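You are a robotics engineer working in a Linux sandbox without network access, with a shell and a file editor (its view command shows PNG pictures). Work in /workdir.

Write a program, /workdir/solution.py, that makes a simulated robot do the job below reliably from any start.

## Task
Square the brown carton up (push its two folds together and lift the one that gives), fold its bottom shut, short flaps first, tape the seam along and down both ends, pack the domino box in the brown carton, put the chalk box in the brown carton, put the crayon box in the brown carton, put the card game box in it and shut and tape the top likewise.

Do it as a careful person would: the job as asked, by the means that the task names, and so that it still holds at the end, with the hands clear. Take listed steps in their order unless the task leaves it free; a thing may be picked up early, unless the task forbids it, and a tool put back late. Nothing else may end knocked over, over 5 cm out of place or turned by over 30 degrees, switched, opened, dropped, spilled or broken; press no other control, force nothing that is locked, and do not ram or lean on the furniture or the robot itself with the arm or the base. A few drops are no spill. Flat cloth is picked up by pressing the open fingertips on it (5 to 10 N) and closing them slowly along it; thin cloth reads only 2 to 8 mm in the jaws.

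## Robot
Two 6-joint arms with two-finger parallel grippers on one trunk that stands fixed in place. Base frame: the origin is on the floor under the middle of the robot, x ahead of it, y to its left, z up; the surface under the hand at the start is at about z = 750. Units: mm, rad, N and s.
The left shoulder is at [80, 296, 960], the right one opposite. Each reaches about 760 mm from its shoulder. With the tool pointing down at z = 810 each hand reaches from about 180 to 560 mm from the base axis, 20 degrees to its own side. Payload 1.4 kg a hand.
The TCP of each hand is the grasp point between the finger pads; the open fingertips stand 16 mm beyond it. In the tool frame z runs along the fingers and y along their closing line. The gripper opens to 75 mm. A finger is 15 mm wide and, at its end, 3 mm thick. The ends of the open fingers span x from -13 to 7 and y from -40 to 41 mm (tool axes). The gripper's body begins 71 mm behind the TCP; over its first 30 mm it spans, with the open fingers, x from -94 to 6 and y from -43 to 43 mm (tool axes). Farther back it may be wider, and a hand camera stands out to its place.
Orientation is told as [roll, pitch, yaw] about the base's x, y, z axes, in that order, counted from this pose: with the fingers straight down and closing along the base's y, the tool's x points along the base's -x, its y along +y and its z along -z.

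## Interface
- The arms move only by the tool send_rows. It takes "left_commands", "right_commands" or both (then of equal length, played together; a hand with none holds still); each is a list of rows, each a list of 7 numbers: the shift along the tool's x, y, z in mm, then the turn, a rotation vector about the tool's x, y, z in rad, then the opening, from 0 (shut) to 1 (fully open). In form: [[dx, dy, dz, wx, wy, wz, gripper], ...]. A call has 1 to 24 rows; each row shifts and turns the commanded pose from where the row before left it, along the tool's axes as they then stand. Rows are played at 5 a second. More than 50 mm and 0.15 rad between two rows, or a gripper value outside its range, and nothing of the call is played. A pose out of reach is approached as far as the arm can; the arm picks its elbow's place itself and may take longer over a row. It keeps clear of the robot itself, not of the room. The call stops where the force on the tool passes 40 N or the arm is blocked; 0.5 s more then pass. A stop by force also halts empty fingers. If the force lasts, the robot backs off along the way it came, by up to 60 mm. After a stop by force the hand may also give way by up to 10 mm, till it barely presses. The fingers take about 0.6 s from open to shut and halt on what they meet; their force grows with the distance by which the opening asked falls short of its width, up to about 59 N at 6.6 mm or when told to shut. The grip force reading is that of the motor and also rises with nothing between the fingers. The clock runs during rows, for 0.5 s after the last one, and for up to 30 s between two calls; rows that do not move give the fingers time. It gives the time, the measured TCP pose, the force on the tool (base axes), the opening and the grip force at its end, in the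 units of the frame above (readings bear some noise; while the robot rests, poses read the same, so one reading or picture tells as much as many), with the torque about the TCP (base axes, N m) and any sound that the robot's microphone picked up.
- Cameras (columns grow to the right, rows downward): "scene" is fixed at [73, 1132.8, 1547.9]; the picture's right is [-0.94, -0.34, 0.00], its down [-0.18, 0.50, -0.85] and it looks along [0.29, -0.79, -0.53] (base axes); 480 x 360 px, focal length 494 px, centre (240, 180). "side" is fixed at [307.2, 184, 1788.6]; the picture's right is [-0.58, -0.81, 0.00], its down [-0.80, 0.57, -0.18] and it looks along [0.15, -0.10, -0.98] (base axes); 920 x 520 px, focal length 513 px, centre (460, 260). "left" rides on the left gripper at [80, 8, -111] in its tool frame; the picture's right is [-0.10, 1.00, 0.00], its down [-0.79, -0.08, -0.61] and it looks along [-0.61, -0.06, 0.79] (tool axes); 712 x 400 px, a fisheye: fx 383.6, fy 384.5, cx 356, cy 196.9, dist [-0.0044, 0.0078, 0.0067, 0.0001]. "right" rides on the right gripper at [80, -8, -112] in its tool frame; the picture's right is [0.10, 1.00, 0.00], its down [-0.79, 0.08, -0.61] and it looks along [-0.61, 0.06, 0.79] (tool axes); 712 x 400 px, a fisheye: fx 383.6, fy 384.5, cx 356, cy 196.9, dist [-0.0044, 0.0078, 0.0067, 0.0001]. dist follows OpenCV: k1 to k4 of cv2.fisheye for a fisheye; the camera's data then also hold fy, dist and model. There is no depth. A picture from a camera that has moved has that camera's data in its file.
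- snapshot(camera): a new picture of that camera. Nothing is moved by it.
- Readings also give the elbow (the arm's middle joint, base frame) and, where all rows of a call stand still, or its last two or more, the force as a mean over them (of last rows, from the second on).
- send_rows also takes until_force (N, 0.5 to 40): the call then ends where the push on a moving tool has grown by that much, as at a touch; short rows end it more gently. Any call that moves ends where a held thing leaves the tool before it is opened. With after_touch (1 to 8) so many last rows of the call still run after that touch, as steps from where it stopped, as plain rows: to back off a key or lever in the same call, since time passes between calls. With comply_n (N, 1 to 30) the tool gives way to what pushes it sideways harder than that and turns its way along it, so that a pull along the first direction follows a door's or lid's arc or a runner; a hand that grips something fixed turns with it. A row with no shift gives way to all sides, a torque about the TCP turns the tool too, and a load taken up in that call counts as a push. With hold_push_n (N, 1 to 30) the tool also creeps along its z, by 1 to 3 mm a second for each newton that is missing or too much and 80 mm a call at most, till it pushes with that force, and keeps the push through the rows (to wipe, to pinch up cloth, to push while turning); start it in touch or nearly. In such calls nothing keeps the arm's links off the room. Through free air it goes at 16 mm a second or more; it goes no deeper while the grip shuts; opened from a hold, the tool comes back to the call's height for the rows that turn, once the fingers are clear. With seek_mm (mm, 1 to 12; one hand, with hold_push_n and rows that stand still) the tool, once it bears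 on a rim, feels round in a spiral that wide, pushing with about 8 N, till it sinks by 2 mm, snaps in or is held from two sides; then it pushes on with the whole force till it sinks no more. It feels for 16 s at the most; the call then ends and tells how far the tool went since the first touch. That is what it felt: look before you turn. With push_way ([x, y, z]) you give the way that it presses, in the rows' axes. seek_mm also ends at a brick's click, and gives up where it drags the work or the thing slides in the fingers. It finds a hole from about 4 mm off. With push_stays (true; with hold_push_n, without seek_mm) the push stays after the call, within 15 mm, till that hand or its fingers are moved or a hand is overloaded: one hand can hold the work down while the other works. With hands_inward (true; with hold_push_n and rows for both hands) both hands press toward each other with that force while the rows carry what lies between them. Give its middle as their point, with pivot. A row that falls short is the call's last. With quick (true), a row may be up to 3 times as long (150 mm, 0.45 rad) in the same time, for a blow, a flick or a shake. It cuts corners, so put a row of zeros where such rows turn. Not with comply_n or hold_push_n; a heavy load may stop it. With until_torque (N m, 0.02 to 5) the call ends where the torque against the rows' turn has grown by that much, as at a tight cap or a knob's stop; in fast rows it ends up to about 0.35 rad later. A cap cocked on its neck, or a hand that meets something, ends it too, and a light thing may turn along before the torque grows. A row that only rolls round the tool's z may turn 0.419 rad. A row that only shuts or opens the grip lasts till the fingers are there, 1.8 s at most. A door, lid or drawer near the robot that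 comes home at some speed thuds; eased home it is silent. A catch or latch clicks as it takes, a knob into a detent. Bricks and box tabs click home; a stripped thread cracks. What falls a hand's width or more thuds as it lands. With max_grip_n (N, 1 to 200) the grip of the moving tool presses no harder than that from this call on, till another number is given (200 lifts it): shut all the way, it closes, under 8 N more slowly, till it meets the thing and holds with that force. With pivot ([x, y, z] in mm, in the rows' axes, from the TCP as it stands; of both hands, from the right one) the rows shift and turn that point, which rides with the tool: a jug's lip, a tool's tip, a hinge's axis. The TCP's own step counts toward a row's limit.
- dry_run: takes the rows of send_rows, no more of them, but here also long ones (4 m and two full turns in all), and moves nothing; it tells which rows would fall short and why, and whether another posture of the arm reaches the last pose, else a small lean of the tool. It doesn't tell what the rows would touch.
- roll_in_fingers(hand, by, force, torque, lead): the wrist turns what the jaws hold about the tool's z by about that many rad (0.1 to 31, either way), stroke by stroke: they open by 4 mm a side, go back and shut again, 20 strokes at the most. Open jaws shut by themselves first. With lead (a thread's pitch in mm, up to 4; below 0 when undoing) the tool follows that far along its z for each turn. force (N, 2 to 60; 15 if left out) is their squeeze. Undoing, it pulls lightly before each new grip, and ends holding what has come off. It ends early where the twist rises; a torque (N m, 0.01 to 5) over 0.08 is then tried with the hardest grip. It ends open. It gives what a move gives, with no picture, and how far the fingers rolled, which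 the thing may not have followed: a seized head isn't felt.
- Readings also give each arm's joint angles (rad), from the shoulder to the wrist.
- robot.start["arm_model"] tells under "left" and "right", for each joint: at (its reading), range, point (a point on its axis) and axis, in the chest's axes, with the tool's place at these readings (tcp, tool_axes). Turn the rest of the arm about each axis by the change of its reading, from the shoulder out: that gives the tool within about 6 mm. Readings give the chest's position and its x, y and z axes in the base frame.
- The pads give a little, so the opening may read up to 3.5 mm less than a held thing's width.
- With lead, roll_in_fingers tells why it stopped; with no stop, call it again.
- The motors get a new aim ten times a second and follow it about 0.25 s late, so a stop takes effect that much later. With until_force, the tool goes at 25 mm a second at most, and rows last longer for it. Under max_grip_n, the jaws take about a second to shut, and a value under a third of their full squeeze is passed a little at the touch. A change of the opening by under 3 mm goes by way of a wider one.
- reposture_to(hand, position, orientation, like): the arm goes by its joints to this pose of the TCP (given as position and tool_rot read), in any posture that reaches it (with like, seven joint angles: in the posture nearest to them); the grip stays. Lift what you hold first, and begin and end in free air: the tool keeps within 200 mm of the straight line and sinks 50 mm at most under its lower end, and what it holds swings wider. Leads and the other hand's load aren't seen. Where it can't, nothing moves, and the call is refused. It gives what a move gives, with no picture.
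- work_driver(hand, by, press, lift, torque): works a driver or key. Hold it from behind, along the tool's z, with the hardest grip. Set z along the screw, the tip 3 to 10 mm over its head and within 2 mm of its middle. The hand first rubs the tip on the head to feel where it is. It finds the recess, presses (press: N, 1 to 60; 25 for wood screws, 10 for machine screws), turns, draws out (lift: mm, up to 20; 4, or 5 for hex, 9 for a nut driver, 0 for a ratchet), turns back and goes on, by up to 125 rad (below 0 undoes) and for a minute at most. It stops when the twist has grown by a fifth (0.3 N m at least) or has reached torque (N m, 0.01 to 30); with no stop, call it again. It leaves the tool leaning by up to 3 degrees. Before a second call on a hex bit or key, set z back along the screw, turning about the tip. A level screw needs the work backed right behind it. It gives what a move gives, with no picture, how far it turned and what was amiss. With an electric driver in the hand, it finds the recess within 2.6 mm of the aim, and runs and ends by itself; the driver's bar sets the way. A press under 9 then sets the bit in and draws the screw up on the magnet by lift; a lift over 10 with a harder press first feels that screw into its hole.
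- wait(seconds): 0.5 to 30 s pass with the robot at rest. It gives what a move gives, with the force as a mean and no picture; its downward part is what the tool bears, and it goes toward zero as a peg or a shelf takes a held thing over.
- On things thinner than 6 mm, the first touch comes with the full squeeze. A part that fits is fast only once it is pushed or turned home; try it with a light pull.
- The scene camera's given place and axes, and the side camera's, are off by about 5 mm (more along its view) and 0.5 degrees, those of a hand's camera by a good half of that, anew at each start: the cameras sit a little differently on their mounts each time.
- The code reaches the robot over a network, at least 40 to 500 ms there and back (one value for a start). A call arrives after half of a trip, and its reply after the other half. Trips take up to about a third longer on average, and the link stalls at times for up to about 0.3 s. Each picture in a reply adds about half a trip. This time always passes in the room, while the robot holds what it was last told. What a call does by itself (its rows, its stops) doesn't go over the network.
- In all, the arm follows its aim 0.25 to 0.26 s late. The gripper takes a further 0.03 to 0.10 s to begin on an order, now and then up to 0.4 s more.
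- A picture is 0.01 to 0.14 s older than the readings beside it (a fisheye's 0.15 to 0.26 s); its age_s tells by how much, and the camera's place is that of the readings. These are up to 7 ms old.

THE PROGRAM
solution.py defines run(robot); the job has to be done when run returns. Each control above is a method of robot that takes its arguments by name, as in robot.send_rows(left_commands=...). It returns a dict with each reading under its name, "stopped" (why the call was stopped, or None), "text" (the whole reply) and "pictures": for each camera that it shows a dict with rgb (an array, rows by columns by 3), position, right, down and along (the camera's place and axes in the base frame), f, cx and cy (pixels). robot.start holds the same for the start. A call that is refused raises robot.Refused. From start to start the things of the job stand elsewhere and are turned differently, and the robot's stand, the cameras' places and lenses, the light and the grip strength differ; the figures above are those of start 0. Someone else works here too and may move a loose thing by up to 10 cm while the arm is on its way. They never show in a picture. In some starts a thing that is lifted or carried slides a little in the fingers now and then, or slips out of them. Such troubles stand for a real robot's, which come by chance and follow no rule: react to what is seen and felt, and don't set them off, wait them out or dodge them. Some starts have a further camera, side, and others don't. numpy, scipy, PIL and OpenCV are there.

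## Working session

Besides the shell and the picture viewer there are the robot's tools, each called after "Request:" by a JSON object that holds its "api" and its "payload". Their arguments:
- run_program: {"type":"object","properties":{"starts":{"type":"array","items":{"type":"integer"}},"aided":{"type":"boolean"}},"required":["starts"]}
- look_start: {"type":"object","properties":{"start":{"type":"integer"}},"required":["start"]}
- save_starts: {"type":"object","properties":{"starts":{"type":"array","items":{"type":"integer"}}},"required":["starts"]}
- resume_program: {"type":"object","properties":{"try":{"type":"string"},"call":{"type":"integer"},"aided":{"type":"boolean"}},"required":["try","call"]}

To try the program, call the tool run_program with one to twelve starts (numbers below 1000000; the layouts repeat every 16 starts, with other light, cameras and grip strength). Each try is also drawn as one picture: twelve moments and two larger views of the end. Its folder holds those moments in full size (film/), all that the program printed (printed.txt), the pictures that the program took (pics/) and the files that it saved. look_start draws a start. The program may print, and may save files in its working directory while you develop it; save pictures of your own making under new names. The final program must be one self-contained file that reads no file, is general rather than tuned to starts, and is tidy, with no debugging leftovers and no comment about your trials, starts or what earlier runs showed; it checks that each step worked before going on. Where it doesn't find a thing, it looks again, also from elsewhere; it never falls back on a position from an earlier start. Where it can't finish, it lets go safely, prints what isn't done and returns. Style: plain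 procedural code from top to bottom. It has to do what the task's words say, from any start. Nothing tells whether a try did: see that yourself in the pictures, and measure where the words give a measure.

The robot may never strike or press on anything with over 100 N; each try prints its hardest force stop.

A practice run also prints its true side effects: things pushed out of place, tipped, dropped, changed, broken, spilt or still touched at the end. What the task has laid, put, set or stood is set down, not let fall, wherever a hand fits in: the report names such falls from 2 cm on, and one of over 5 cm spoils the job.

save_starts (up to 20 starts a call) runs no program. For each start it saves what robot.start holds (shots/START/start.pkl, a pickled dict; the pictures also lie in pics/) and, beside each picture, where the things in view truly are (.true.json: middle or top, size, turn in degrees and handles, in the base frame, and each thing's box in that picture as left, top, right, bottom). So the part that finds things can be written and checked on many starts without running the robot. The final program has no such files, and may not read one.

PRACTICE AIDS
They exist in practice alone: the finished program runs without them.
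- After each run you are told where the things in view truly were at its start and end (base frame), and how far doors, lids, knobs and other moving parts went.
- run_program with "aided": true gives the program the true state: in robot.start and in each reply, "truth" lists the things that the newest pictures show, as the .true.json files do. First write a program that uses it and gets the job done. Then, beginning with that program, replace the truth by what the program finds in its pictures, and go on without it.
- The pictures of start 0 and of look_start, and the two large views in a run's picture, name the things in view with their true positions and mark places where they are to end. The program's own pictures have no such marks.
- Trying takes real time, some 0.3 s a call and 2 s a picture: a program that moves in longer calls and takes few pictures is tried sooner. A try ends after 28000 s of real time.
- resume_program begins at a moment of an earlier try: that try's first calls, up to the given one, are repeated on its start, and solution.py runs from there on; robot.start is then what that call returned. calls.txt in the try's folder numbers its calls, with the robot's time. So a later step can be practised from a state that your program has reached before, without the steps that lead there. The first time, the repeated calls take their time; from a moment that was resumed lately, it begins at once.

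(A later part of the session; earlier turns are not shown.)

```bash
cd /workdir; cat src/a_motion.py
```

```text
"""Squares up a flat carton, tapes its bottom, packs four boxes in it and tapes its top.

Lengths are in mm, forces in N and angles in degrees, apart from joint angles (rad).
An aim is (position, axes, opening, force): a pose of a hand and the force it is to exert there.
"""
import re
from contextlib import suppress
from functools import partial
from itertools import chain, product
from math import acos, asin, atan2, cos, degrees, hypot, pi, radians, sin

import cv2
import numpy as np
from scipy.linalg import block_diag
from scipy.spatial.transform import Rotation

ZERO = np.zeros(3)
UP = np.array([0., 0., 1.])
HANDS = ('left', 'right')
CAMERAS = HANDS + ('scene', 'side')
SIDE = {'left': 1, 'right': -1}

ARM_BASE = {'left': np.array([60., 300., 960.]), 'right': np.array([60., -300., 960.])}
JOINT_LOW = np.array([-2.58, -1.536, 0.35, -1.536, -1.536, -2.059])
JOINT_HIGH = np.array([2.58, 2.059, 3.054, 1.536, 1.536, 2.059])
JOINT_STIFFNESS = np.array([80., 80., 80., 10., 10., 10.])
MOST_JOINT_LAG = 0.44
STRAIGHT_ELBOW = atan2(60, 245)
GAUGED_JOINTS = np.array([0., 0.8, 1.1, 1.24, 0., 0.])
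WRIST_TO_TCP = np.array([44., 0., 166.3])
HAND_OUTLINE = np.array([(x, y, z) for x in (-94, -44, 6) for y in (-43, 43) for z in (-71, -101)]
                        + [(x, y, z) for x, z in ((98, -105), (98, -135), (-94, -55), (-50, -30)) for y in (-14, 14)]
                        + [(40, 0, -117), (-80, 0, -170), (-10, 0, -170), (-44, 0, -235), (0, 40, 16), (0, -40, 16)], float)
BEAM = (np.array([40., 0., 0.]), 0., (240., 840.), 885.)
NOTHING = (ZERO, 0., (1., 1.), 0.)

BOARD_TOP = 759.
BOARD_SIZE = (400., 880.)
LENGTH, WIDTH, HEIGHT, FLAP = 203.4, 143.4, 94., 70.
# The carton's postures; those in which it stands are told by the height of its middle.
LYING, ON_SIDE, BOTTOM_UP_Z, UPRIGHT_Z = 'lying', 'on its side', BOARD_TOP + 121, BOARD_TOP + 52.3
# Angles of the four upper flaps: shut, and as they spring back from there.
SHUT, SPRUNG = (90., 90., 90., 90.), (53., 88., 53., 88.)
TAPING_HEADING = 153.
CREASE_TIME = 8.
CLAMP_FORCE = 6.
BOX_GRIP = 30.
BOXES = {'domino box': (115., 46., 36.), 'chalk box': (85., 45., 30.),
         'crayon box': (95., 50., 28.), 'card game box': (82., 54., 24.)}
# For each box: its place along the carton, and the hand's pitch as it grips.
PACKING = {'domino box': (58., 8), 'chalk box': (-58., 20), 'crayon box': (0., 20), 'card game box': (0., 0)}

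GUN_HUB = np.array([-110., 57.5, 0.])
GUN_HANDLE = np.array([-195., 32., -3.])
GUN_OUTLINE = np.array([(x, y, z) for x, y in ((12, 0), (-12, 35), (-60, 80), (-110, 112), (-110, 0), (-290, 32))
                        for z in (-25, 25)], float)
GUN_LYING_Z = BOARD_TOP + 27

# Brightness, warmth (red against blue) and greenness of a colour.
CHANNELS = np.array([[1, 1, 1], [1, 0, -1], [-0.577, 1.154, -0.577]])
# Hue, its tolerance, and the least strength of a colour.
COLOURS = {'cardboard': (2, 20, 0.085), 'tape': (1, 10, 0.235), 'red': (-26, 13, 0.2), 'domino box': (-26, 14, 0.16),
           'chalk box': (95, 30, 0.08), 'crayon box': (20, 11, 0.24), 'card game box': (185, 25, 0.1)}
# Things whose outline is found by their hue; of the others, edges of any kind are taken.
EDGE_HUES = {'mat': 180, **{colour: COLOURS[colour][0] for colour in ('red', *BOXES)}}
# How far a camera may be off: in its mount (place, turn) and its arm's joints, and from one picture to the next.
FIXED_FAULTS = np.array([3., 3., 5., 0.35, 0.35, 0.35, 0, 0, 0, 0, 0, 0])
HAND_FAULTS = np.array([2., 2., 3., 0.25, 0.25, 0.25, 0.35, 0.25, 0.5, 2.2, 1.6, 2.])
FIXED_JITTER, HAND_JITTER = np.repeat([1., 0.08], 3), np.repeat([2., 0.4], 3)
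# Joint angles of the left arm from which its camera overlooks the board; the right arm takes the mirror image.
LOOKOUTS = np.array([(-0.3, 0., 1.6, 1.45, 0., 0.), (-0.15, -0.15, 1.95, 1.5, 0., 0.), (-0.2, 0.2, 1.6, 1.45, 0.35, -0.9),
                     (-0.35, 0.1, 1.6, 1.5, -0.3, 0.8), (-0.35, 0.5, 1.5, 1.3, 0., 0.), (0.1, 0., 1.5, 1.5, 0., 0.)])
NO_SHAPE = np.zeros((0, 4, 3))
LINK = 45 * np.vstack([np.eye(3), -np.eye(3), np.array(list(product((-0.6, 0.6), repeat=3)))])

arms = {}
world = {}


class Trouble(Exception):
    """A step could not be carried through."""


class Stopped(Trouble):
    """A move could not be made to its end."""


# ---------------------------------------------------------------- geometry

def vec(*parts):
    return np.array(parts, float)


def unit(v):
    return v / np.linalg.norm(v)


def flat(v):
    return vec(v[0], v[1], 0)


def bearing(v):
    return degrees(atan2(v[1], v[0]))


def heading(angle):
    return vec(cos(radians(angle)), sin(radians(angle)), 0)


def wrapped(angle, period=360.):
    return (angle + period / 2) % period - period / 2


def about_x(angle):
    c, s = cos(radians(angle)), sin(radians(angle))
    return np.array([[1, 0, 0], [0, c, -s], [0, s, c]])


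def about_y(angle):
    c, s = cos(radians(angle)), sin(radians(angle))
    return np.array([[c, 0, s], [0, 1, 0], [-s, 0, c]])


def about_z(angle):
    c, s = cos(radians(angle)), sin(radians(angle))
    return np.array([[c, -s, 0], [s, c, 0], [0, 0, 1]])


def about(axis, angle):
    return Rotation.from_rotvec(axis * radians(angle)).as_matrix()


def turn_between(a, b):
    return Rotation.from_matrix(a.T @ b).as_rotvec()


def blend(a, b, share):
    return a @ Rotation.from_rotvec(turn_between(a, b) * share).as_matrix()


def axes(z, x):
    z = unit(z)
    x = unit(x - z * (x @ z))
    return np.column_stack([x, np.cross(z, x), z])


def block(low, high):
    return np.array([(x, y, z) for x in (low[0], high[0]) for y in (low[1], high[1]) for z in (low[2], high[2])], float)


def box_corners(name, centre, yaw):
    length, width, height = world['sizes'][name]
    return flat(centre) + block((-length / 2, -width / 2, BOARD_TOP), (length / 2, width / 2, BOARD_TOP + height)) @ about_z(yaw).T


def leaning(way, lean):
    """Tool axes that point down and by lean toward way, with the camera on the low side."""
    return axes(way * sin(radians(lean)) - UP * cos(radians(lean)), -way - UP * 0.5)


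def fingertip(point, tool, opening=0., force=ZERO, edge=-3.):
    """The aim that puts the fingers' ends, at x = edge, on a point."""
    return point - tool @ vec(edge, 0, 16), tool, opening, force


def shifted(aim, shift):
    return aim[0] + shift, aim[1], aim[2], ZERO


def backed(aim, distance):
    return shifted(aim, -aim[1][:, 2] * distance)


# ---------------------------------------------------------------- arm model

def arm_chain(hand, joints):
    """Pose of the tool, and each joint's axis and a point on it."""
    j = np.degrees(joints)
    turret = about_z(j[0])
    shoulder = ARM_BASE[hand] + turret[:, 0] * 20
    elbow = shoulder + (turret @ about_y(j[1]))[:, 2] * 264
    fore = elbow + turret @ about_y(j[1] + j[2]) @ vec(-60, 0, 245)
    pitched = turret @ about_y(j[1] + j[2] + j[3])
    wrist = fore + pitched[:, 2] * 74
    tool = pitched @ about_x(j[4]) @ about_z(j[5])
    hinges = [(UP, ARM_BASE[hand]), (turret[:, 1], shoulder), (turret[:, 1], elbow), (turret[:, 1], fore),
              (pitched[:, 0], wrist), (tool[:, 2], wrist)]
    return wrist + tool @ WRIST_TO_TCP, tool, hinges


def arm_joints(hand, position, tool):
    """Joint angles for a pose; for a pose that is too far off, the elbow is bent past straight."""
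    wrist = position - tool @ WRIST_TO_TCP - ARM_BASE[hand]
    local = about_z(-bearing(wrist)) @ tool
    sway = -asin(min(1., max(-1., local[1, 2])))
    pitch = atan2(local[0, 2], local[2, 2])
    rest = (about_y(degrees(pitch)) @ about_x(degrees(sway))).T @ local
    out, high = hypot(wrist[0], wrist[1]) - 20 - 74 * sin(pitch), wrist[2] - 74 * cos(pitch)
    upper, fore = 264., hypot(245, 60)
    stretch = (out ** 2 + high ** 2 - upper ** 2 - fore ** 2) / (2 * upper * fore)
    bend = acos(min(1., max(-1., stretch))) - max(0., stretch - 1)
    shoulder = atan2(out, high) - atan2(fore * sin(bend), upper + fore * cos(bend))
    elbow = bend + STRAIGHT_ELBOW
    return vec(radians(bearing(wrist)), shoulder, elbow, wrapped(pitch - shoulder - elbow, 2 * pi), sway, atan2(rest[1, 0], rest[0, 0]))


def margin(hand, aim):
    """How far, in rad, the joints keep from their limits at an aim; of the arm's spare length, 50 mm count as 1 rad."""
    joints = arm_joints(hand, aim[0], aim[1]) - np.radians(world['faults'][hand][6:])
    spare, bend = np.minimum(joints - JOINT_LOW, JOINT_HIGH - joints), joints[2] - STRAIGHT_ELBOW
    return min(*spare[[0, 1, 3, 4, 5]], JOINT_HIGH[2] - joints[2], 2.6 * bend, 1.3 * bend ** 2)


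def within_reach(hand, aim, axis=None):
    """The aim, tilted outward about the fingers' ends by as little as the arm needs."""
    tip = aim[0] + aim[1][:, 2] * 16
    if axis is None:
        axis = np.cross(unit(flat(tip - ARM_BASE[hand])), UP)
    tried = []
    for tilt in range(0, 60, 3):
        tool = about(axis, tilt) @ aim[1]
        tried.append((tip - tool[:, 2] * 16, tool, aim[2], aim[3]))
        if margin(hand, tried[-1]) > 0.2:
            break
    return max(tried, key=partial(margin, hand))


def arm_errors(hand):
    """By how much the joints truly stand beyond their readings, and the shift that hides this where the arm was gauged."""
    offsets = np.radians(world['faults'][hand][6:])
    return offsets, arm_chain(hand, GAUGED_JOINTS)[0] - arm_chain(hand, GAUGED_JOINTS + offsets)[0]


def sprung_pose(hand, aim):
    """The pose to command so that the soft joints reach the aim, give its force and carry the hand's load."""
    position, tool, _, force = aim
    load, torque = arms['load'][hand], ZERO
    if load is not None:
        weight, centre, contact = load
        torque = np.cross(tool @ centre, UP * weight) + np.cross(tool @ contact, force)
        force = force + UP * weight
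    offsets, shift = arm_errors(hand)
    joints = arm_joints(hand, position - shift, tool)
    efforts = [axis @ (np.cross(position - point, force) + torque) / 1000 for axis, point in arm_chain(hand, joints)[2]]
    joints = joints + np.array(efforts) / JOINT_STIFFNESS - offsets
    joints += vec(0, -0.5, 1, -0.5, 0, 0) * max(0., JOINT_LOW[2] + 0.01 - joints[2])
    return arm_chain(hand, np.clip(joints, JOINT_LOW + 0.01, JOINT_HIGH - 0.01))[:2]


def hardest_push(hand, way):
    """The force along a way at which a joint would lag so far that the arm counts as blocked."""
    position, tool = arms['aim'][hand][:2]
    hinges = arm_chain(hand, arm_joints(hand, position, tool))[2]
    levers = np.abs([axis @ np.cross(position - point, way) / 1000 for axis, point in hinges])
    return MOST_JOINT_LAG / (levers / JOINT_STIFFNESS).max()


# ---------------------------------------------------------------- moving

def read_pose(hand):
    reply = arms['reply']
    tool = Rotation.from_euler('xyz', reply[hand + '_tool_rot']).as_matrix() @ np.diag([-1., 1., -1.])
    return np.array(reply[hand + '_position'], float), tool


def pose(hand):
    offsets, shift = arm_errors(hand)
    position, tool, _ = arm_chain(hand, arm_joints(hand, *read_pose(hand)) + offsets)
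    return position + shift, tool


def tip_position(hand):
    position, tool = pose(hand)
    return position + tool @ vec(-3, 0, 16)


def jaw_width(hand):
    return arms['reply'][hand + '_gripper_width']


def accept_pose(hand, opening):
    arms['sent'][hand] = read_pose(hand)
    arms['aim'][hand] = (*pose(hand), opening, ZERO)


def regain_pose(hand):
    """After a stop the commanded pose is known only roughly; set it anew, in free air."""
    if hand not in arms['astray']:
        return
    position, tool = sprung_pose(hand, arms['aim'][hand])
    angles = Rotation.from_matrix(tool @ np.diag([-1., 1., -1.])).as_euler('xyz')
    with suppress(arms['robot'].Refused):
        arms['reply'] = arms['robot'].reposture_to(hand=hand, position=position.tolist(), orientation=angles.tolist(),
                                                   like=list(arms['reply'][hand + '_joint angles']))
        arms['sent'][hand] = position, tool
        arms['astray'].discard(hand)


def move(step=30., rest=0, turn=0.12, grip_force=None, **ways):
    """Lead the named hands together through their lists of aims, in rows of at most step mm."""
    rows = {hand: [arms['aim'][hand]] for hand in ways}
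    for leg in range(max(len(way) for way in ways.values())):
        spans = {hand: (rows[hand][-1], way[min(leg, len(way) - 1)]) for hand, way in ways.items()}
        count = 1
        for hand, (a, b) in spans.items():
            start, end = sprung_pose(hand, a), sprung_pose(hand, b)
            count = max(count, int(np.linalg.norm(end[0] - start[0]) / step + 0.999),
                        int(np.linalg.norm(turn_between(start[1], end[1])) / turn + 0.999))
        for hand, (a, b) in spans.items():
            opening = a[2] if b[2] is None else b[2]
            rows[hand] += [(a[0] + (b[0] - a[0]) * k, blend(a[1], b[1], k), opening, a[3] + (b[3] - a[3]) * k)
                           for k in np.arange(1, count + 1) / count]
    for hand in ways:
        rows[hand] = rows[hand][1:] + [rows[hand][-1]] * rest
        if min(margin(hand, aim) for aim in rows[hand]) < -0.12:
            raise Stopped(f'the {hand} hand cannot reach')
    for first in range(0, max(map(len, rows.values())), 24):
        if not play({hand: rows[hand][first:first + 24] for hand in ways}, grip_force):
            if max(np.linalg.norm(arms['aim'][hand][0] - rows[hand][-1][0]) for hand in ways) > 30:
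                raise Stopped('an arm fell short')
            return


def move_both(stations, **pace):
    move(**{hand: [station[hand] for station in stations] for hand in HANDS}, **pace)


def rows_to_commands(hand, rows):
    """The robot's commands for rows of aims, and the poses that it is told by them."""
    commands, poses = [], []
    position, tool = arms['sent'][hand]
    for aim in rows:
        target = sprung_pose(hand, aim)
        shift, turn = tool.T @ (target[0] - position), turn_between(tool, target[1])
        shift *= min(1., 49.5 / (np.linalg.norm(shift) + 1e-9))
        turn *= min(1., 0.149 / (np.linalg.norm(turn) + 1e-9))
        position, tool = position + tool @ shift, tool @ Rotation.from_rotvec(turn).as_matrix()
        commands.append([*map(float, shift), *map(float, turn), float(aim[2])])
        poses.append((position, tool))
    return commands, poses


def play(rows, grip_force):
    """Send one call's rows of aims; gives whether all of them were reached."""
    call, poses = {'max_grip_n': grip_force} if grip_force else {}, {}
    for hand in rows:
        call[hand + '_commands'], poses[hand] = rows_to_commands(hand, rows[hand])
    reply = arms['reply'] = arms['robot'].send_rows(**call)
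    short = re.search(r'out of reach\D*(\d+)', reply['text'])
    last = int(short[1]) - 1 if short else -1
    for hand in rows:
        arms['aim'][hand], arms['sent'][hand] = rows[hand][last], poses[hand][last]
        if reply['stopped']:
            accept_pose(hand, rows[hand][last][2])
        for distance, angle in re.findall(hand + r' hand out of reach.*?short by ([\d.]+) mm and ([\d.]+)', reply['text']):
            (sent, sent_tool), (reached, tool) = arms['sent'][hand], read_pose(hand)
            arms['sent'][hand] = (sent + (reached - sent) * min(1., float(distance) / (np.linalg.norm(reached - sent) + 1e-6)),
                                  blend(sent_tool, tool, min(1., float(angle) / (np.linalg.norm(turn_between(sent_tool, tool)) + 1e-6))))
    if short or reply['stopped']:
        arms['astray'] = set(HANDS)
    if short and "robot's body" in reply['text']:
        arms['caution'] += 4
    if reply['stopped']:
        raise Stopped(reply['stopped'])
    return not short


def distance_to_block(points, centre, yaw, size, top):
    """How far each point lies outside an upright block; below 0 it is inside."""
    local = (points - flat(centre)) @ about_z(yaw)
    beyond = np.stack([abs(local[..., 0]) - size[0] / 2, abs(local[..., 1]) - size[1] / 2, local[..., 2] - top], -1)
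    return np.linalg.norm(np.maximum(beyond, 0), axis=-1) + np.minimum(beyond.max(axis=-1), 0)


def left_fence():
    """The room left of the board, where tall things stand."""
    if world['board'] is None:
        return NOTHING
    centre, yaw = world['board']
    return centre + about_z(yaw) @ vec(100, BOARD_SIZE[1] / 2 + 225, 0), yaw, (560., 400.), 990.


def hand_points(hand, position, tool):
    return position + np.vstack([HAND_OUTLINE, *arms['held'][hand]]) @ tool.T


def curve(controls, shares):
    a, b, c, d = controls
    return [a * (1 - k) ** 3 + 3 * b * k * (1 - k) ** 2 + 3 * c * k * k * (1 - k) + d * k ** 3 for k in shares]


def free_way(hand, goal, other_way):
    """Control points, in joint angles, of a way to an aim that bows up or aside as far as the obstacles need."""
    a, d = arm_joints(hand, *arms['aim'][hand][:2]), arm_joints(hand, *goal[:2])
    shares = np.linspace(0, 1, 16)
    other = HANDS[hand == 'left']
    others = np.array([hand_points(other, *arm_chain(other, joints)[:2]) for joints in curve(other_way, shares)])

    def cost(controls):
        way = curve(controls, shares)
        points = np.array([hand_points(hand, *arm_chain(hand, joints)[:2]) for joints in way])
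        rooms = [distance_to_block(points, *obstacle).min(axis=1) for obstacle in (BEAM, world['bulk'], left_fence())]
        rooms.append(points[..., 2].min(axis=1) - BOARD_TOP - 60)
        rooms.append(np.linalg.norm(points[:, :, None] - others[:, None], axis=3).min(axis=(1, 2)) - 40)
        return (np.maximum(0, 40 - np.array(rooms)) ** 2).sum() + 60 * np.linalg.norm(np.diff(way, axis=0), axis=1).sum()

    def options(joints, toward):
        plain = joints + (toward - joints) / 3
        bows = [vec(turn, -rise, -rise * bend, rise * (1 + bend) * keep, 0, 0) for turn in (0, 0.4, -0.4)
                for rise, bend, keep in ((0, 0, 0), (0.4, 0, 1), (0.3, 1, 0.5), (0.7, 0.3, 0.7))]
        return [plain] + [np.clip(joints + bow, JOINT_LOW + 0.05, JOINT_HIGH - 0.05) for bow in bows[1:]]

    controls = [a, options(a, d)[0], options(d, a)[0], d]
    for _ in range(2):
        controls = min(([a, b, controls[2], d] for b in options(a, d)), key=cost)
        controls = min(([a, controls[1], c, d] for c in options(d, a)), key=cost)
    return controls


def swing(**goals):
    """Take the named hands to their aims by the joints, through free air."""
    ways = {}
    for hand in HANDS:
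        goal = goals.get(hand, arms['aim'][hand])
        ways[hand] = np.linspace(arm_joints(hand, *arms['aim'][hand][:2]), arm_joints(hand, *goal[:2]), 4)
    fine = np.linspace(0, 1, 60)
    effort = 1e-6
    for hand, goal in goals.items():
        ways[hand] = free_way(hand, goal, ways[HANDS[hand == 'left']])
        poses = [arm_chain(hand, joints)[:2] for joints in curve(ways[hand], fine)]
        effort = np.maximum(effort, [max(np.linalg.norm(b[0] - a[0]) / 42, np.linalg.norm(turn_between(a[1], b[1])) / 0.135)
                                     for a, b in zip(poses, poses[1:])])
    done = np.concatenate([[0], np.cumsum(effort)])
    shares = np.interp(np.linspace(0, done[-1], int(done[-1]) + 2)[1:], done, fine)
    move(step=48, turn=0.147, **{hand: [(*arm_chain(hand, joints)[:2], goal[2], ZERO) for joints in curve(ways[hand], shares)]
                                 for hand, goal in goals.items()})
    for hand in goals:
        regain_pose(hand)


def settle(hand, aim, slack=2.):
    """Work off the joints' friction until the hand stands at the aim; gives the offset that it took."""
    offset = arms['aim'][hand][0] - aim[0]
    for _ in range(3):
        error = aim[0] - pose(hand)[0]
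        if np.linalg.norm(error) < slack or np.linalg.norm(offset + error) > 20 or margin(hand, shifted(aim, offset + error)) < -0.1:
            break
        offset = offset + error
        move(**{hand: [shifted(aim, offset)]})
    return offset


def set_jaws(hand, opening, force=None):
    position, tool, _, push = arms['aim'][hand]
    move(rest=1, grip_force=force, **{hand: [(position, tool, opening, push)]})


def dwell(seconds):
    arms['reply'] = arms['robot'].wait(seconds=seconds)


def watch_aim(hand, spot):
    """A raised pose, clear of the work, from which the hand's camera overlooks a spot."""
    joints = vec(radians(bearing(spot - ARM_BASE[hand])), -0.15, np.interp(world['bulk'][3], [870, 1000], [1.62, 1.4]), 1.47, 0, 0)
    return (*arm_chain(hand, joints)[:2], 1., ZERO)


def withdraw(*hands):
    swing(**{hand: watch_aim(hand, world['spot']) for hand in hands})


def make_way(hand, goal):
    """Turn the other arm aside if it stands where this one has to reach."""
    other = HANDS[hand == 'left']
    own = np.vstack([np.linspace(ARM_BASE[hand], goal[0], 12), goal[0] + HAND_OUTLINE @ goal[1].T / 2])

    def room(aim):
        return np.linalg.norm((hand_points(other, *aim[:2])[:, None] - own)[..., :2], axis=2).min()

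    if room(arms['aim'][other]) < 130:
        aims = [watch_aim(other, ARM_BASE[other] + heading(SIDE[hand] * turn)) for turn in (40, 30, 20, 10, 0)]
        swing(**{other: next((aim for aim in aims if room(aim) > 140), aims[-1])})
```

```bash
cd /workdir; tail -n 22 runs/067_start129/vis.txt | cut -c1-220; ls runs/067_start129; cat dev/aid.py | head -150
```

```text
37 c380 ok card game box see_box e -2.6 0.0 -0.1  ((2.36),[(0.86),(0.14)]) cpu0
38 c386 ok card game box see_box e -2.6 0.7 0.1  ((1.99),[(0.80),(0.16)]) cpu0
39 c407 ok is_packed True 0.13 cpu0
40 c412 ok carton 811.3 e -4.5 0.2 0.7 flaps 3 -2 -0 0 true 1 -1 1 -0 ((0.73),[(0.73),(0.73)]) cpu1
41 c424 ok carton 811.3 e -4.8 0.7 0.1 flaps 3 86 -1 83 true 1 85 1 88 ((0.74),[(0.74),(0.74)]) cpu1
42 c436 ok carton 811.3 e -3.7 -1.3 -0.1 flaps 0 85 0 82 true 1 85 1 88 ((0.73),[(0.73),(0.72)]) cpu1
43 c453 ok carton 811.3 e -3.3 0.3 0.3 flaps 52 85 52 84 true 53 88 53 88 ((0.80),[(0.82),(0.81)]) cpu1
44 c459 ok gun e -1.4 1.6 0.2 ((2.22),(0.72)) cpu0
45 c467 ok handle_stays True 1.00 cpu0
46 c480 ok roller 0 true 2.1 0.65 cpu1
46 c509 FAIL back_off Stopped('stopped in row 24 (right hand): the held thing left the tool; the commanded pose is now the measured one') put_gun_down:779<apply_tape:876<attempt:27 None cpu0
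47 c520 ok carton 811.3 e -3.6 0.3 0.1 flaps 90 90 90 90 true 90 90 90 90 ((0.56),[(0.56),(0.55)]) cpu1
48 c524 ok is_taped True [(1.0),(1.0),(1.0)] cpu0
49 c530 ok gun e -3.3 1.2 -1.6 ((2.08),(0.68)) cpu0
50 c537 ok gun e -4.0 0.9 -1.0 ((3.05),(0.64)) cpu1
50 c537 FAIL back_off Stopped('the right hand cannot reach') approach:125<grip_gun:715<carry_gun_home:786<attempt:27 None cpu0
51 c545 ok gun e -5.1 0.4 -0.4 ((3.06),(0.57)) cpu1
51 c545 FAIL back_off Stopped('the right hand cannot reach') approach:125<grip_gun:715<carry_gun_home:786<attempt:27 None cpu0
52 c553 ok gun e -5.1 0.4 -0.4 ((3.05),(0.58)) cpu1
52 c553 FAIL back_off Stopped('the right hand cannot reach') approach:125<grip_gun:715<carry_gun_home:786<attempt:27 None cpu0
53 c561 ok gun e -5.0 0.6 -0.5 ((3.04),(0.57)) cpu1
53 c561 FAIL back_off Trouble('the tape gun does not lie in its place') put_gun_back:799<run:1003 None cpu0
calls.txt
film
film.png
looks.pkl
marks.pkl
pics
printed.txt
solution.py
trace.txt
vis.txt
"""dev wrapper: builds the job from src/, adds logging, checkpoints, and checks vision against the truth"""
import sys,pickle,os,types,time,copy
sys.path.insert(0,'/workdir/dev')
import numpy as np, cv2, lib, steps
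from kin import *
cv2.setNumThreads(1)
np.set_printoptions(precision=1,suppress=True,linewidth=200)
FILES=('a_motion.py','b_vision.py','c_steps.py')
SUBS=[]
def build(vision=True):
    J=types.ModuleType('job')
    for f in FILES:
        s=open(f'/workdir/src/{f}').read()
        for a,b in SUBS: s=s.replace(a,b)
        exec(compile(s,f,'exec'),J.__dict__)
    return J
class Spy:
    def __init__(s,r,n=0): s.r=r; s.start=r.start; s.n=n; s.last=r.start; s.truth={}; s.pics=[]; s.cur={}; s.fresh={}; s.shots={}; s.note(r.start)
    def note(s,r):
        if 'left_position' in r: s.last=r
        for t in r.get('truth') or []: s.truth[t['name']]=s.fresh[t['name']]=t
        s.cur={t['name']:t for t in r.get('truth') or []} or s.cur
    def T(s): return s.cur
    @property
    def Refused(s): return getattr(s.r,'Refused',KeyError)
    def __getattr__(s,k):
        def f(**kw):
            try: r=getattr(s.r,k)(**kw)
            finally: s.n+=1
            s.note(r)
            if k=='snapshot': s.shots[kw['camera']]={**{a:b for a,b in r['pictures'][kw['camera']].items() if a!='rgb'},'call':s.n}
            s.hook(k,kw,r)
            return r
        return f
class TT:
    def __init__(s,t): s.t=t
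    def T(s): return s.t
def fmt(v,n=0): return ' '.join(f'{x:.{n}f}' for x in v)
def state(spy):
    T=spy.T(); o=steps.cpose(spy) if T else None; g=lambda n:(f"{T['brown carton '+n]['now']:.0f}" if 'brown carton '+n in T else '?')
    if o is None: return ''
    return f"C {fmt(o[0])} top {o[1][0,0]:.2f} {o[1][1,0]:.2f} {o[1][2,0]:.2f} az {degrees(atan2(o[1][1,1],o[1][0,1]))%180:.0f} th {o[2]:.0f} b "+' '.join(g(k+' bottom flap') for k in('left','right','front','back'))+' t '+' '.join(g(k+' top flap') for k in('left','right','front','back'))
def callers(depth=1):
    f=sys._getframe(depth); names=[]
    while f:
        if f.f_code.co_filename in FILES[1:] and not f.f_code.co_name.startswith(('<','attempt','look_round')): names.append(f'{f.f_code.co_name}:{f.f_lineno}')
        f=f.f_back
    return names
def true_gun(J,T):
    g=T['red tape gun']; return J.flat(np.array(g['centre'])+Rz(radians(g['yaw']))@V(31,7.5,0)),g['yaw']
def true_carton(J,T,allT):
    """posture and numbers"""
    o=steps.cpose(TT(T)) or steps.cpose(TT(allT)); c,R,th=o
    g=lambda n,end:allT.get(f'brown carton {n} {end} flap',{'now':0})['now']
    a=degrees(atan2(R[1,1],R[0,1]))%180
    if abs(R[2,0])>0.7:
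        end='bottom' if R[2,0]<0 else 'top'
        return (J.BOTTOM_UP_Z if R[2,0]<0 else J.UPRIGHT_Z),[*c[:2],a,th,g('front',end),g('left',end),g('back',end),g('right',end)]
    if max(g('front','bottom'),g('back','bottom'))>60: return J.ON_SIDE,[*c[:2],a]
    return J.LYING,[*(c-R@V(0,-70*cos(radians(th)),70*sin(radians(th))))[:2],a-90,th]
def fake_layer(J,spy):
    W=J.world
    def survey():
        for _ in zip(range(4),J.lookouts()): pass
        import lay; k=int(os.environ['LAY'])%16; W['board']=V(*lay.BOARD[k],0),0.
        T={**lay.truth(k+16),**lay.truth(k)}; T.setdefault('red tape gun',{'centre':[lay.BOARD[k][0]+9,lay.BOARD[k][1]-360,788],'yaw':0})
        for n in J.BOXES: W['boxes'][n]=J.flat(T[n]['centre']),T[n]['yaw']
        W['gun']=true_gun(J,T); t=T['brown carton inside']; y=t['yaw']+90; J.note_carton(J.LYING,[*(np.array(t['top'])+Rz(radians(y))@V(45,0,0))[:2],y,0.])
        rng=np.random.default_rng(int(os.environ['LAY']))
        for h in J.HANDS: W['faults'][h]=J.HAND_FAULTS*rng.normal(size=12)*float(os.environ.get('OFF',0)); J.accept_pose(h,1.)
    def see_carton(p,*others):
        if p==J.LYING: J.note_carton(p,[*W['tube'][0][:2],*W['tube'][1:]])
        else: J.note_carton(p,[*W['carton'][0][:2],W['carton'][1]]+([] if p==J.ON_SIDE else [89,*W['flaps'][p]]))
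        return []
    put=J.set_box_down
    def set_box_down(hand,aim):
        f=sys._getframe(1).f_locals; W['boxes'][f['name']]=f['centre'],f['yaw']; put(hand,aim)
    yes=lambda *a:True
    J.__dict__.update(look=lambda *a:[],survey=survey,see_carton=see_carton,tube_stays=yes,see_box=yes,find_box=yes,see_gun=yes,find_gun=yes,handle_stays=yes,
                      roller_error=lambda v:0.,see_taped_carton=lambda level:(W['flaps'].update({level:J.SHUT}),see_carton(level))[1],colour_share=lambda *a:1.,set_box_down=set_box_down)
def shadow_layer(J,spy,mend):
    W=J.world; O=dict(J.__dict__); out=open('vis.txt','w'); aided=bool(spy.truth)
    def say(what,bad,*t):
        d=W.pop('debug',None); d=str(d) if d is None or isinstance(d,(list,tuple)) else f'{d:.2f}'
        d=__import__('re').sub(r'np.float64|array| ','',__import__('re').sub(r'(\.\d\d)\d+',r'\1',d))
        print(len(spy.pics)-1,f'c{spy.n}','FAIL' if bad else 'ok',what,*t,d[:110],f'cpu{time.process_time()-clock[0]:.0f}',file=out,flush=True); clock[0]=time.process_time()
    clock=[time.process_time()]
    def look(*a):
        spy.fresh={}; spy.shots={}; views=O['look'](*a)
        spy.pics.append(dict(tag='<'.join(n.split(':')[0] for n in callers()[:4]),n=spy.n,pics=spy.shots,truth=dict(spy.fresh),alltruth=dict(spy.truth),world=copy.deepcopy(W),
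                             held=copy.deepcopy(J.arms['held']),reply={k:v for k,v in spy.last.items() if k not in('pictures','truth')}))
        pickle.dump(spy.pics,open('looks.pkl','wb'))
        return views
    def find_board(views):
        ok=O['find_board'](views); say('board',not ok,*( [fmt(W['board'][0][:2],1),fmt([W['board'][1]],1)]+[fmt(W['faults'][h][6:],1)+' |' for h in J.HANDS] if ok else [])); return ok
    def locate_carton(views,postures):
        ok=O['locate_carton'](views,postures); p=W.get('posture')
        got=[] if not ok else [*W['tube'][0][:2],*W['tube'][1:]] if p==J.LYING else [*W['carton'][0][:2],W['carton'][1],*W['flaps'][p]]
        if not aided: say(f'carton {p}',not ok,fmt(got)); return ok
        tp,tn=true_carton(J,spy.fresh,spy.truth); e=[got[0]-tn[0],got[1]-tn[1],J.wrapped(got[2]-tn[2],180)] if ok else [0,0,0]
        bad=not ok or p!=tp or hypot(*e[:2])>13 or abs(e[2])>4
        if ok and p==tp==J.LYING: e.append(got[3]-tn[3]); bad|=abs(e[3])>6
        fl=''
        if ok and p==tp and len(tn)>4:
            fl=f'flaps {fmt(got[3:])} true {fmt(tn[4:])}'; bad|=max(abs(min(got[3+k::2])-min(tn[4+k::2])) for k in(0,1))>14
        say(f'carton {p}'+(f' true {tp}' if p!=tp else ''),bad,'e',fmt(e,1),fl)
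        if bad and mend and tp in postures: J.note_carton(tp,tn); return True
        return ok
    def locate_box(views,name,places):
        ok=O['locate_box'](views,name,places)
        if not aided or name not in spy.truth: say(name,not ok,*([fmt([*W['boxes'][name][0][:2],W['boxes'][name][1]]),W['sizes'][name]] if ok else [])); return ok
        t=spy.truth[name]; true=J.flat(t['centre']),t['yaw']; e=[*(W['boxes'][name][0]-true[0])[:2],J.wrapped(W['boxes'][name][1]-true[1],180)] if ok else [0,0,0]
        flat=t.get('tilt',0)<10; bad=not ok or hypot(*e[:2])>7 or abs(e[2])>7 or flat!=(W['sizes'][name]==J.BOXES[name])
        say(name+' '+callers()[0].split(':')[0],bad,'e',fmt(e,1),'' if flat else f"tilt {t['tilt']}")
        if bad and mend and flat: W['boxes'][name]=true; W['sizes'][name]=J.BOXES[name]; return True
        return ok
    def locate_gun(views,places):
        ok=O['locate_gun'](views,places)
        if not aided or 'red tape gun' not in spy.truth: say('gun',not ok,*([fmt([*W['gun'][0][:2],W['gun'][1]])] if ok else [])); return ok
        true=true_gun(J,spy.truth); e=[*(W['gun'][0]-true[0])[:2],J.wrapped(W['gun'][1]-true[1])] if ok else [0,0,0]; bad=not ok or hypot(*e[:2])>10 or abs(e[2])>5
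        say('gun',bad,'e',fmt(e,1))
        if bad and mend: W['gun']=true; return True
        return ok
    def roller_error(level):
        got=O['roller_error'](level); true=got
        if aided:
            rim,al,ac=J.carton_axes(level); tc=true_carton(J,spy.fresh,spy.truth)[1]
            true=J.heading(tc[2]-90)@(lib.true_gun(spy.truth['red tape gun'],J.pose('right')[1]@J.gun_grip(True)[1].T)[0]-V(tc[0],tc[1],0))-ac@(J.roller_position()-rim)-4
        say('roller',abs(got-true)>5 or abs(got)>18,f'{got:.0f} true {true:.1f}'); return got
    def check(name,truth):
        def f(*a):
            got=O[name](*a); t=truth(*a) if aided else True; say(name,got!=t,got); return t if mend and aided else got
        return f
    def tube_true(): tn=true_carton(J,spy.fresh,spy.truth)[1]; return bool(np.linalg.norm(tn[:2]-W['tube'][0][:2])<15)
    def taped(level): return min(spy.truth[f"brown carton {n} {'bottom' if level==J.BOTTOM_UP_Z else 'top'} flap"]['now'] for n in('front','back'))>80
    def packed(name): return bool(J.gap(J.flat(np.array(spy.truth[name]['centre']))[None],(*W['carton'],(200,140)))<0)
    off=J.back_off
    def back_off():
        say('back_off',True,repr(sys.exc_info()[1])[:150],'<'.join(f'{f.name}:{f.lineno}' for f in __import__('traceback').extract_tb(sys.exc_info()[2])[::-1] if f.filename==FILES[2])[:80]); off()
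    J.__dict__.update(look=look,find_board=find_board,locate_carton=locate_carton,locate_box=locate_box,locate_gun=locate_gun,roller_error=roller_error,back_off=back_off,
        tube_stays=check('tube_stays',tube_true),handle_stays=check('handle_stays',lambda:bool(np.linalg.norm(true_gun(J,spy.truth)[0]-W['gun'][0])<12)),
        is_taped=check('is_taped',taped),is_packed=check('is_packed',packed))
def make(mend=True,frm=None,steps_=None,patch=None):
    """frm=(run,step): go on from that run's checkpoint"""
    def run(robot):
        fake=type(robot).__name__=='Fake2'; J=build(); spy=Spy(robot); J.begin(spy); first=0; marks={}
        fake_layer(J,spy) if fake else shadow_layer(J,spy,mend)
        if frm:
            marks=pickle.load(open(f'/workdir/runs/{frm[0]}/marks.pkl','rb')); m=marks[frm[1]]; first=frm[1]; marks={k:v for k,v in marks.items() if k<first}
            J.world.update(m['world']); J.arms.update(m['arms']); spy.n=m['n']; spy.truth={**m['truth'],**spy.truth}
```

```bash
cd /workdir; sed -n 150,220p dev/aid.py; grep -nE "^ ?(50[5-9]|51[0-2]|53[0-8]) " runs/067_start129/trace.txt | cut -c1-260
```

```text
            J.world.update(m['world']); J.arms.update(m['arms']); spy.n=m['n']; spy.truth={**m['truth'],**spy.truth}
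        if patch: patch(J,spy)
        out=open('trace.txt','w')
        def hook(k,kw,r):
            if fake: return robot.check(J,k,kw)
            if k=='snapshot': return
            names=callers(); hs=[h for h in J.HANDS if h+'_commands' in kw or kw.get('hand')==h]; J.arms['reply']=r
            goal={**{h:J.arms['aim'][h] for h in hs},**{h:w[-1] for h,w in sys._getframe(2).f_locals.get('rows',{}).items()}}
            s=f"{spy.n} t{r['clock']:.0f} {'REPOSTURE '*(k=='reposture_to')}{'<'.join(names[:2])} "+' '.join(f"{h[0]}[{fmt(J.pose(h)[0]-goal[h][0])} F {fmt(r[h+'_wrist_force'])} w{J.jaw_width(h):.0f}]" for h in hs)+' | '+state(spy)
            g=spy.T().get('red tape gun')
            if g and J.arms['load']['right'] and J.world['carton'] and any(n.startswith('run_tape') for n in names):
                o=steps.cpose(spy); e=J.heading(J.world['carton'][1]); A=np.array([e,np.cross(e,lib.UP),lib.UP])
                if o: s+=' roller '+fmt(A@(lib.true_gun(g,J.pose('right')[1]@J.gun_grip(True)[1].T)[0]-o[0]-lib.UP*52.3))
            for n in list(J.BOXES)+['red tape gun']*(not J.arms['load']['right']):
                if n in spy.T():
                    t=spy.T()[n]
                    if np.abs(np.array(t['centre'])-seen.get(n,0)).max()>1.5: s+=f" {n[:4]} {fmt(t['centre'])} y{t['yaw']:.0f} t{t.get('tilt',0):.0f}"
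                    seen[n]=np.array(t['centre'])
            s+=' '+' '.join(l[:150] for l in r['text'].split('\n') if l.startswith(('heard','stopped')) or 'reach' in l)
            print(s,file=out,flush=True)
        seen={}; spy.hook=hook
        def marked(i,step):
            def f():
                marks[i]=dict(n=spy.n,world=copy.deepcopy(J.world),arms={k:copy.deepcopy(v) for k,v in J.arms.items() if k not in('robot','reply')},truth=copy.deepcopy(spy.truth),reply={k:v for k,v in spy.last.items() if k!='pictures'})
                pickle.dump(marks,open('marks.pkl','wb')); print('STEP',i,'call',spy.n,'t',spy.last['clock'],file=out,flush=True)
                try: step()
                except J.Trouble:
                    if fake: print(''.join(__import__('traceback').format_exc().splitlines(True)[-7:]))
                    raise
            return f
        job=J.JOB+[('end',lambda:None)]
        J.JOB[:]=[(w,marked(i,step if i<(steps_ or 99) else lambda:None)) for i,(w,step) in enumerate(job) if first<=i<=(steps_ or 99)]
        J.begin=lambda r:None
        if fake:
            off=J.back_off
            def back_off(): print('# back_off',repr(sys.exc_info()[1]),[f'{f.name}:{f.lineno}' for f in __import__('traceback').extract_tb(sys.exc_info()[2]) if f.filename==FILES[2]][-2:]); off()
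            J.back_off=back_off
        J.run(spy)
        if not fake: print('t',spy.last['clock'],'cpu',round(time.process_time()),'MB',__import__('resource').getrusage(0).ru_maxrss//1024,state(spy))
    return run
def exp(run_,call,fn,mend=False):
    """go on from a look of an earlier run (resume at the call number of its last snapshot) with fn(J,spy)"""
    def patch(J,spy):
        L=[l for l in pickle.load(open(f'/workdir/runs/{run_}/looks.pkl','rb')) if l['n']<=call][-1]
        J.world.update(L['world']); spy.n=call; spy.truth={**L['alltruth'],**spy.truth}
        J.arms['reply']=spy.last={**L['reply'],**{k:v for k,v in spy.start.items() if k!='pictures'}}; J.arms['cameras']=list(pickle.load(open(f'/workdir/runs/{run_}/looks.pkl','rb'))[0]['pics'])
        for h in J.HANDS: J.accept_pose(h,1.)
        J.arms['astray']=set(J.HANDS)
        def step():
            for h in J.HANDS: J.regain_pose(h)
            fn(J,spy)
        J.JOB[:]=[('exp',step)]
    return make(mend,None,None,patch)
def foreign(run_,step_,fn,call=0):
    """go on in a try that has no log, with the world from another try's checkpoint"""
    def patch(J,spy):
        m=pickle.load(open(f'/workdir/runs/{run_}/marks.pkl','rb'))[step_]
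        J.world.update(m['world']); spy.n=call; spy.truth={**m['truth'],**spy.truth}; J.arms['cameras']=m['arms']['cameras']
        def step():
            J.dwell(0.5)
            for h in J.HANDS: J.accept_pose(h,1.)
            J.arms['astray']=set(J.HANDS)
            for h in J.HANDS: J.regain_pose(h)
            fn(J,spy)
        J.JOB[:]=[('exp',step)]
    return make(False,None,None,patch)
366:505 t911 roll:836<run_tape:866 r[-4 -1 -9 F 0 -0 -4 w22] | C 409 -4 811 top 0.00 0.00 1.00 az 150 th 89 b ? ? ? ? t 90 90 90 90 roller 148 7 71 
367:506 t914 run_tape:867<apply_tape:875 l[-1 2 -6 F -1 -0 -0 w0] | C 409 -4 811 top 0.00 0.00 1.00 az 150 th 89 b ? ? ? ? t 90 90 90 90 roller 146 7 72 
368:507 t918 run_tape:868<apply_tape:875 r[-1 -4 -5 F -2 -0 -6 w22] | C 409 -4 811 top 0.00 0.00 1.00 az 150 th 89 b ? ? ? ? t 90 90 90 90 roller -146 3 74 
369:508 t920 run_tape:869<apply_tape:875 l[4 3 -0 F 2 -1 2 w75] | C 409 -4 811 top 0.00 0.00 1.00 az 150 th 89 b ? ? ? ? t 90 90 90 90 roller -146 3 74 
370:509 t926 put_gun_down:779<apply_tape:876 r[30 24 29 F 1 -0 -1 w0] | C 409 -4 811 top 0.00 0.00 1.00 az 150 th 89 b ? ? ? ? t 90 90 90 90 heard: thud stopped in row 24 (right hand): the held thing left the tool; the commanded pose is now the measured one
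371:510 t927 back_off:9<tape_seam:895 l[4 3 -0 F 0 -0 -0 w75] | C 409 -4 811 top 0.00 0.00 1.00 az 150 th 89 b ? ? ? ? t 90 90 90 90 
372:511 t928 back_off:9<tape_seam:895 r[0 0 1 F -1 1 -0 w19] | C 409 -4 811 top 0.00 0.00 1.00 az 150 th 89 b ? ? ? ? t 90 90 90 90 red  551 -334 788 y120 t0 
373:512 t929 REPOSTURE back_off:15<tape_seam:895 l[0 -0 -0 F -0 0 0 w75] | C 409 -4 811 top 0.00 0.00 1.00 az 150 th 89 b ? ? ? ? t 90 90 90 90 
385:531 t958 lift_away:130<grip_gun:731 r[-1 -0 -2 F -0 0 -0 w75] | C 409 -4 811 top 0.00 0.00 1.00 az 150 th 89 b ? ? ? ? t 90 90 90 90 
386:532 t961 grip_gun:732<carry_gun_home:786 r[-0 1 2 F 0 1 1 w75] | C 409 -4 811 top 0.00 0.00 1.00 az 150 th 89 b ? ? ? ? t 90 90 90 90 
387:533 t962 look:93<find_gun:410  | C 409 -4 811 top 0.00 0.00 1.00 az 150 th 89 b ? ? ? ? t 90 90 90 90 
388:538 t966 back_off:9<put_gun_back:795 l[0 -0 -1 F 1 -1 0 w75] | C 409 -4 811 top 0.00 0.00 1.00 az 150 th 89 b ? ? ? ? t 90 90 90 90 
```

View /workdir/runs/067_start129/film.png

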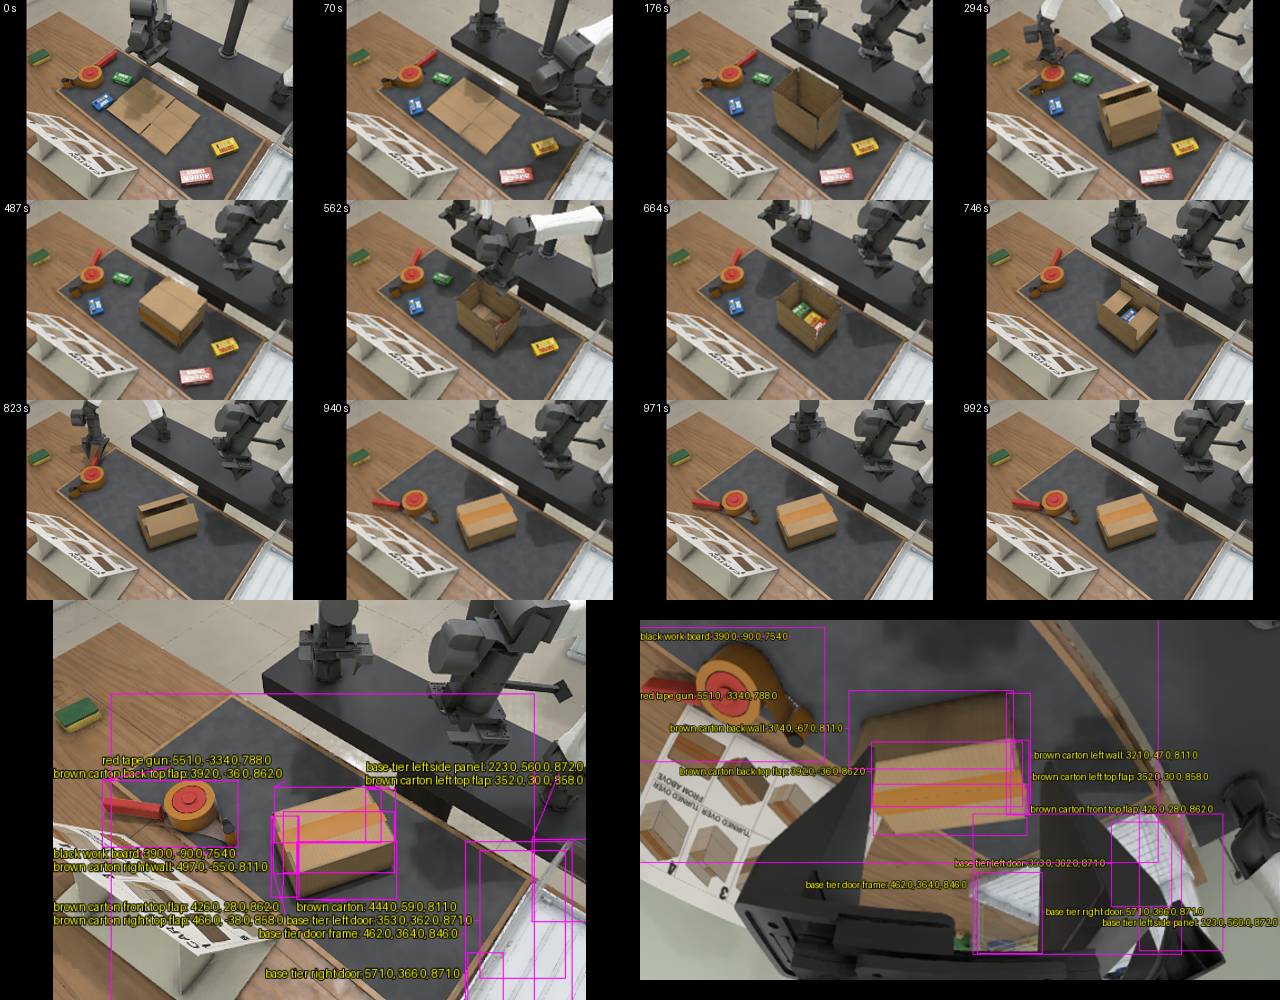

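```bash
cd /workdir; grep -H "left the tool" runs/0[3-6]*/trace.txt 2>/dev/null | awk '{print $1,$2,$3}' | sed 's/runs\///; s/\/trace.txt//' | sort -u | head -60; echo; grep -c "" runs/067_start129/calls.txt; grep -H "left the tool" runs/06[01]*/calls.txt | cut -c1-160 | head
```

```text
052_start24:78 t113 l[-48
054_start32:257 t367 lay_gun:712<take_gun:747
054_start34:464 t702 lift_away:124<put_in_carton:895
054_start36:398 t596 lift_away:124<put_in_carton:895
054_start41:180 t300 lay_gun:712<take_gun:747
058_start103:185 t230 grip_box:208<pick_box:223
058_start104:36 t56 approach:123<set_box_down:233
064_start114:355 t534 take_gun:764<apply_tape:865
067_start129:509 t926 put_gun_down:779<apply_tape:876
067_start131:351 t535 grip_box:215<pick_box:230
067_start131:404 t592 put_in_carton:928<pack_box:959
067_start131:523 t722 put_in_carton:928<pack_box:959
067_start140:623 t911 lay_gun:740<carry_gun_home:787

564
```

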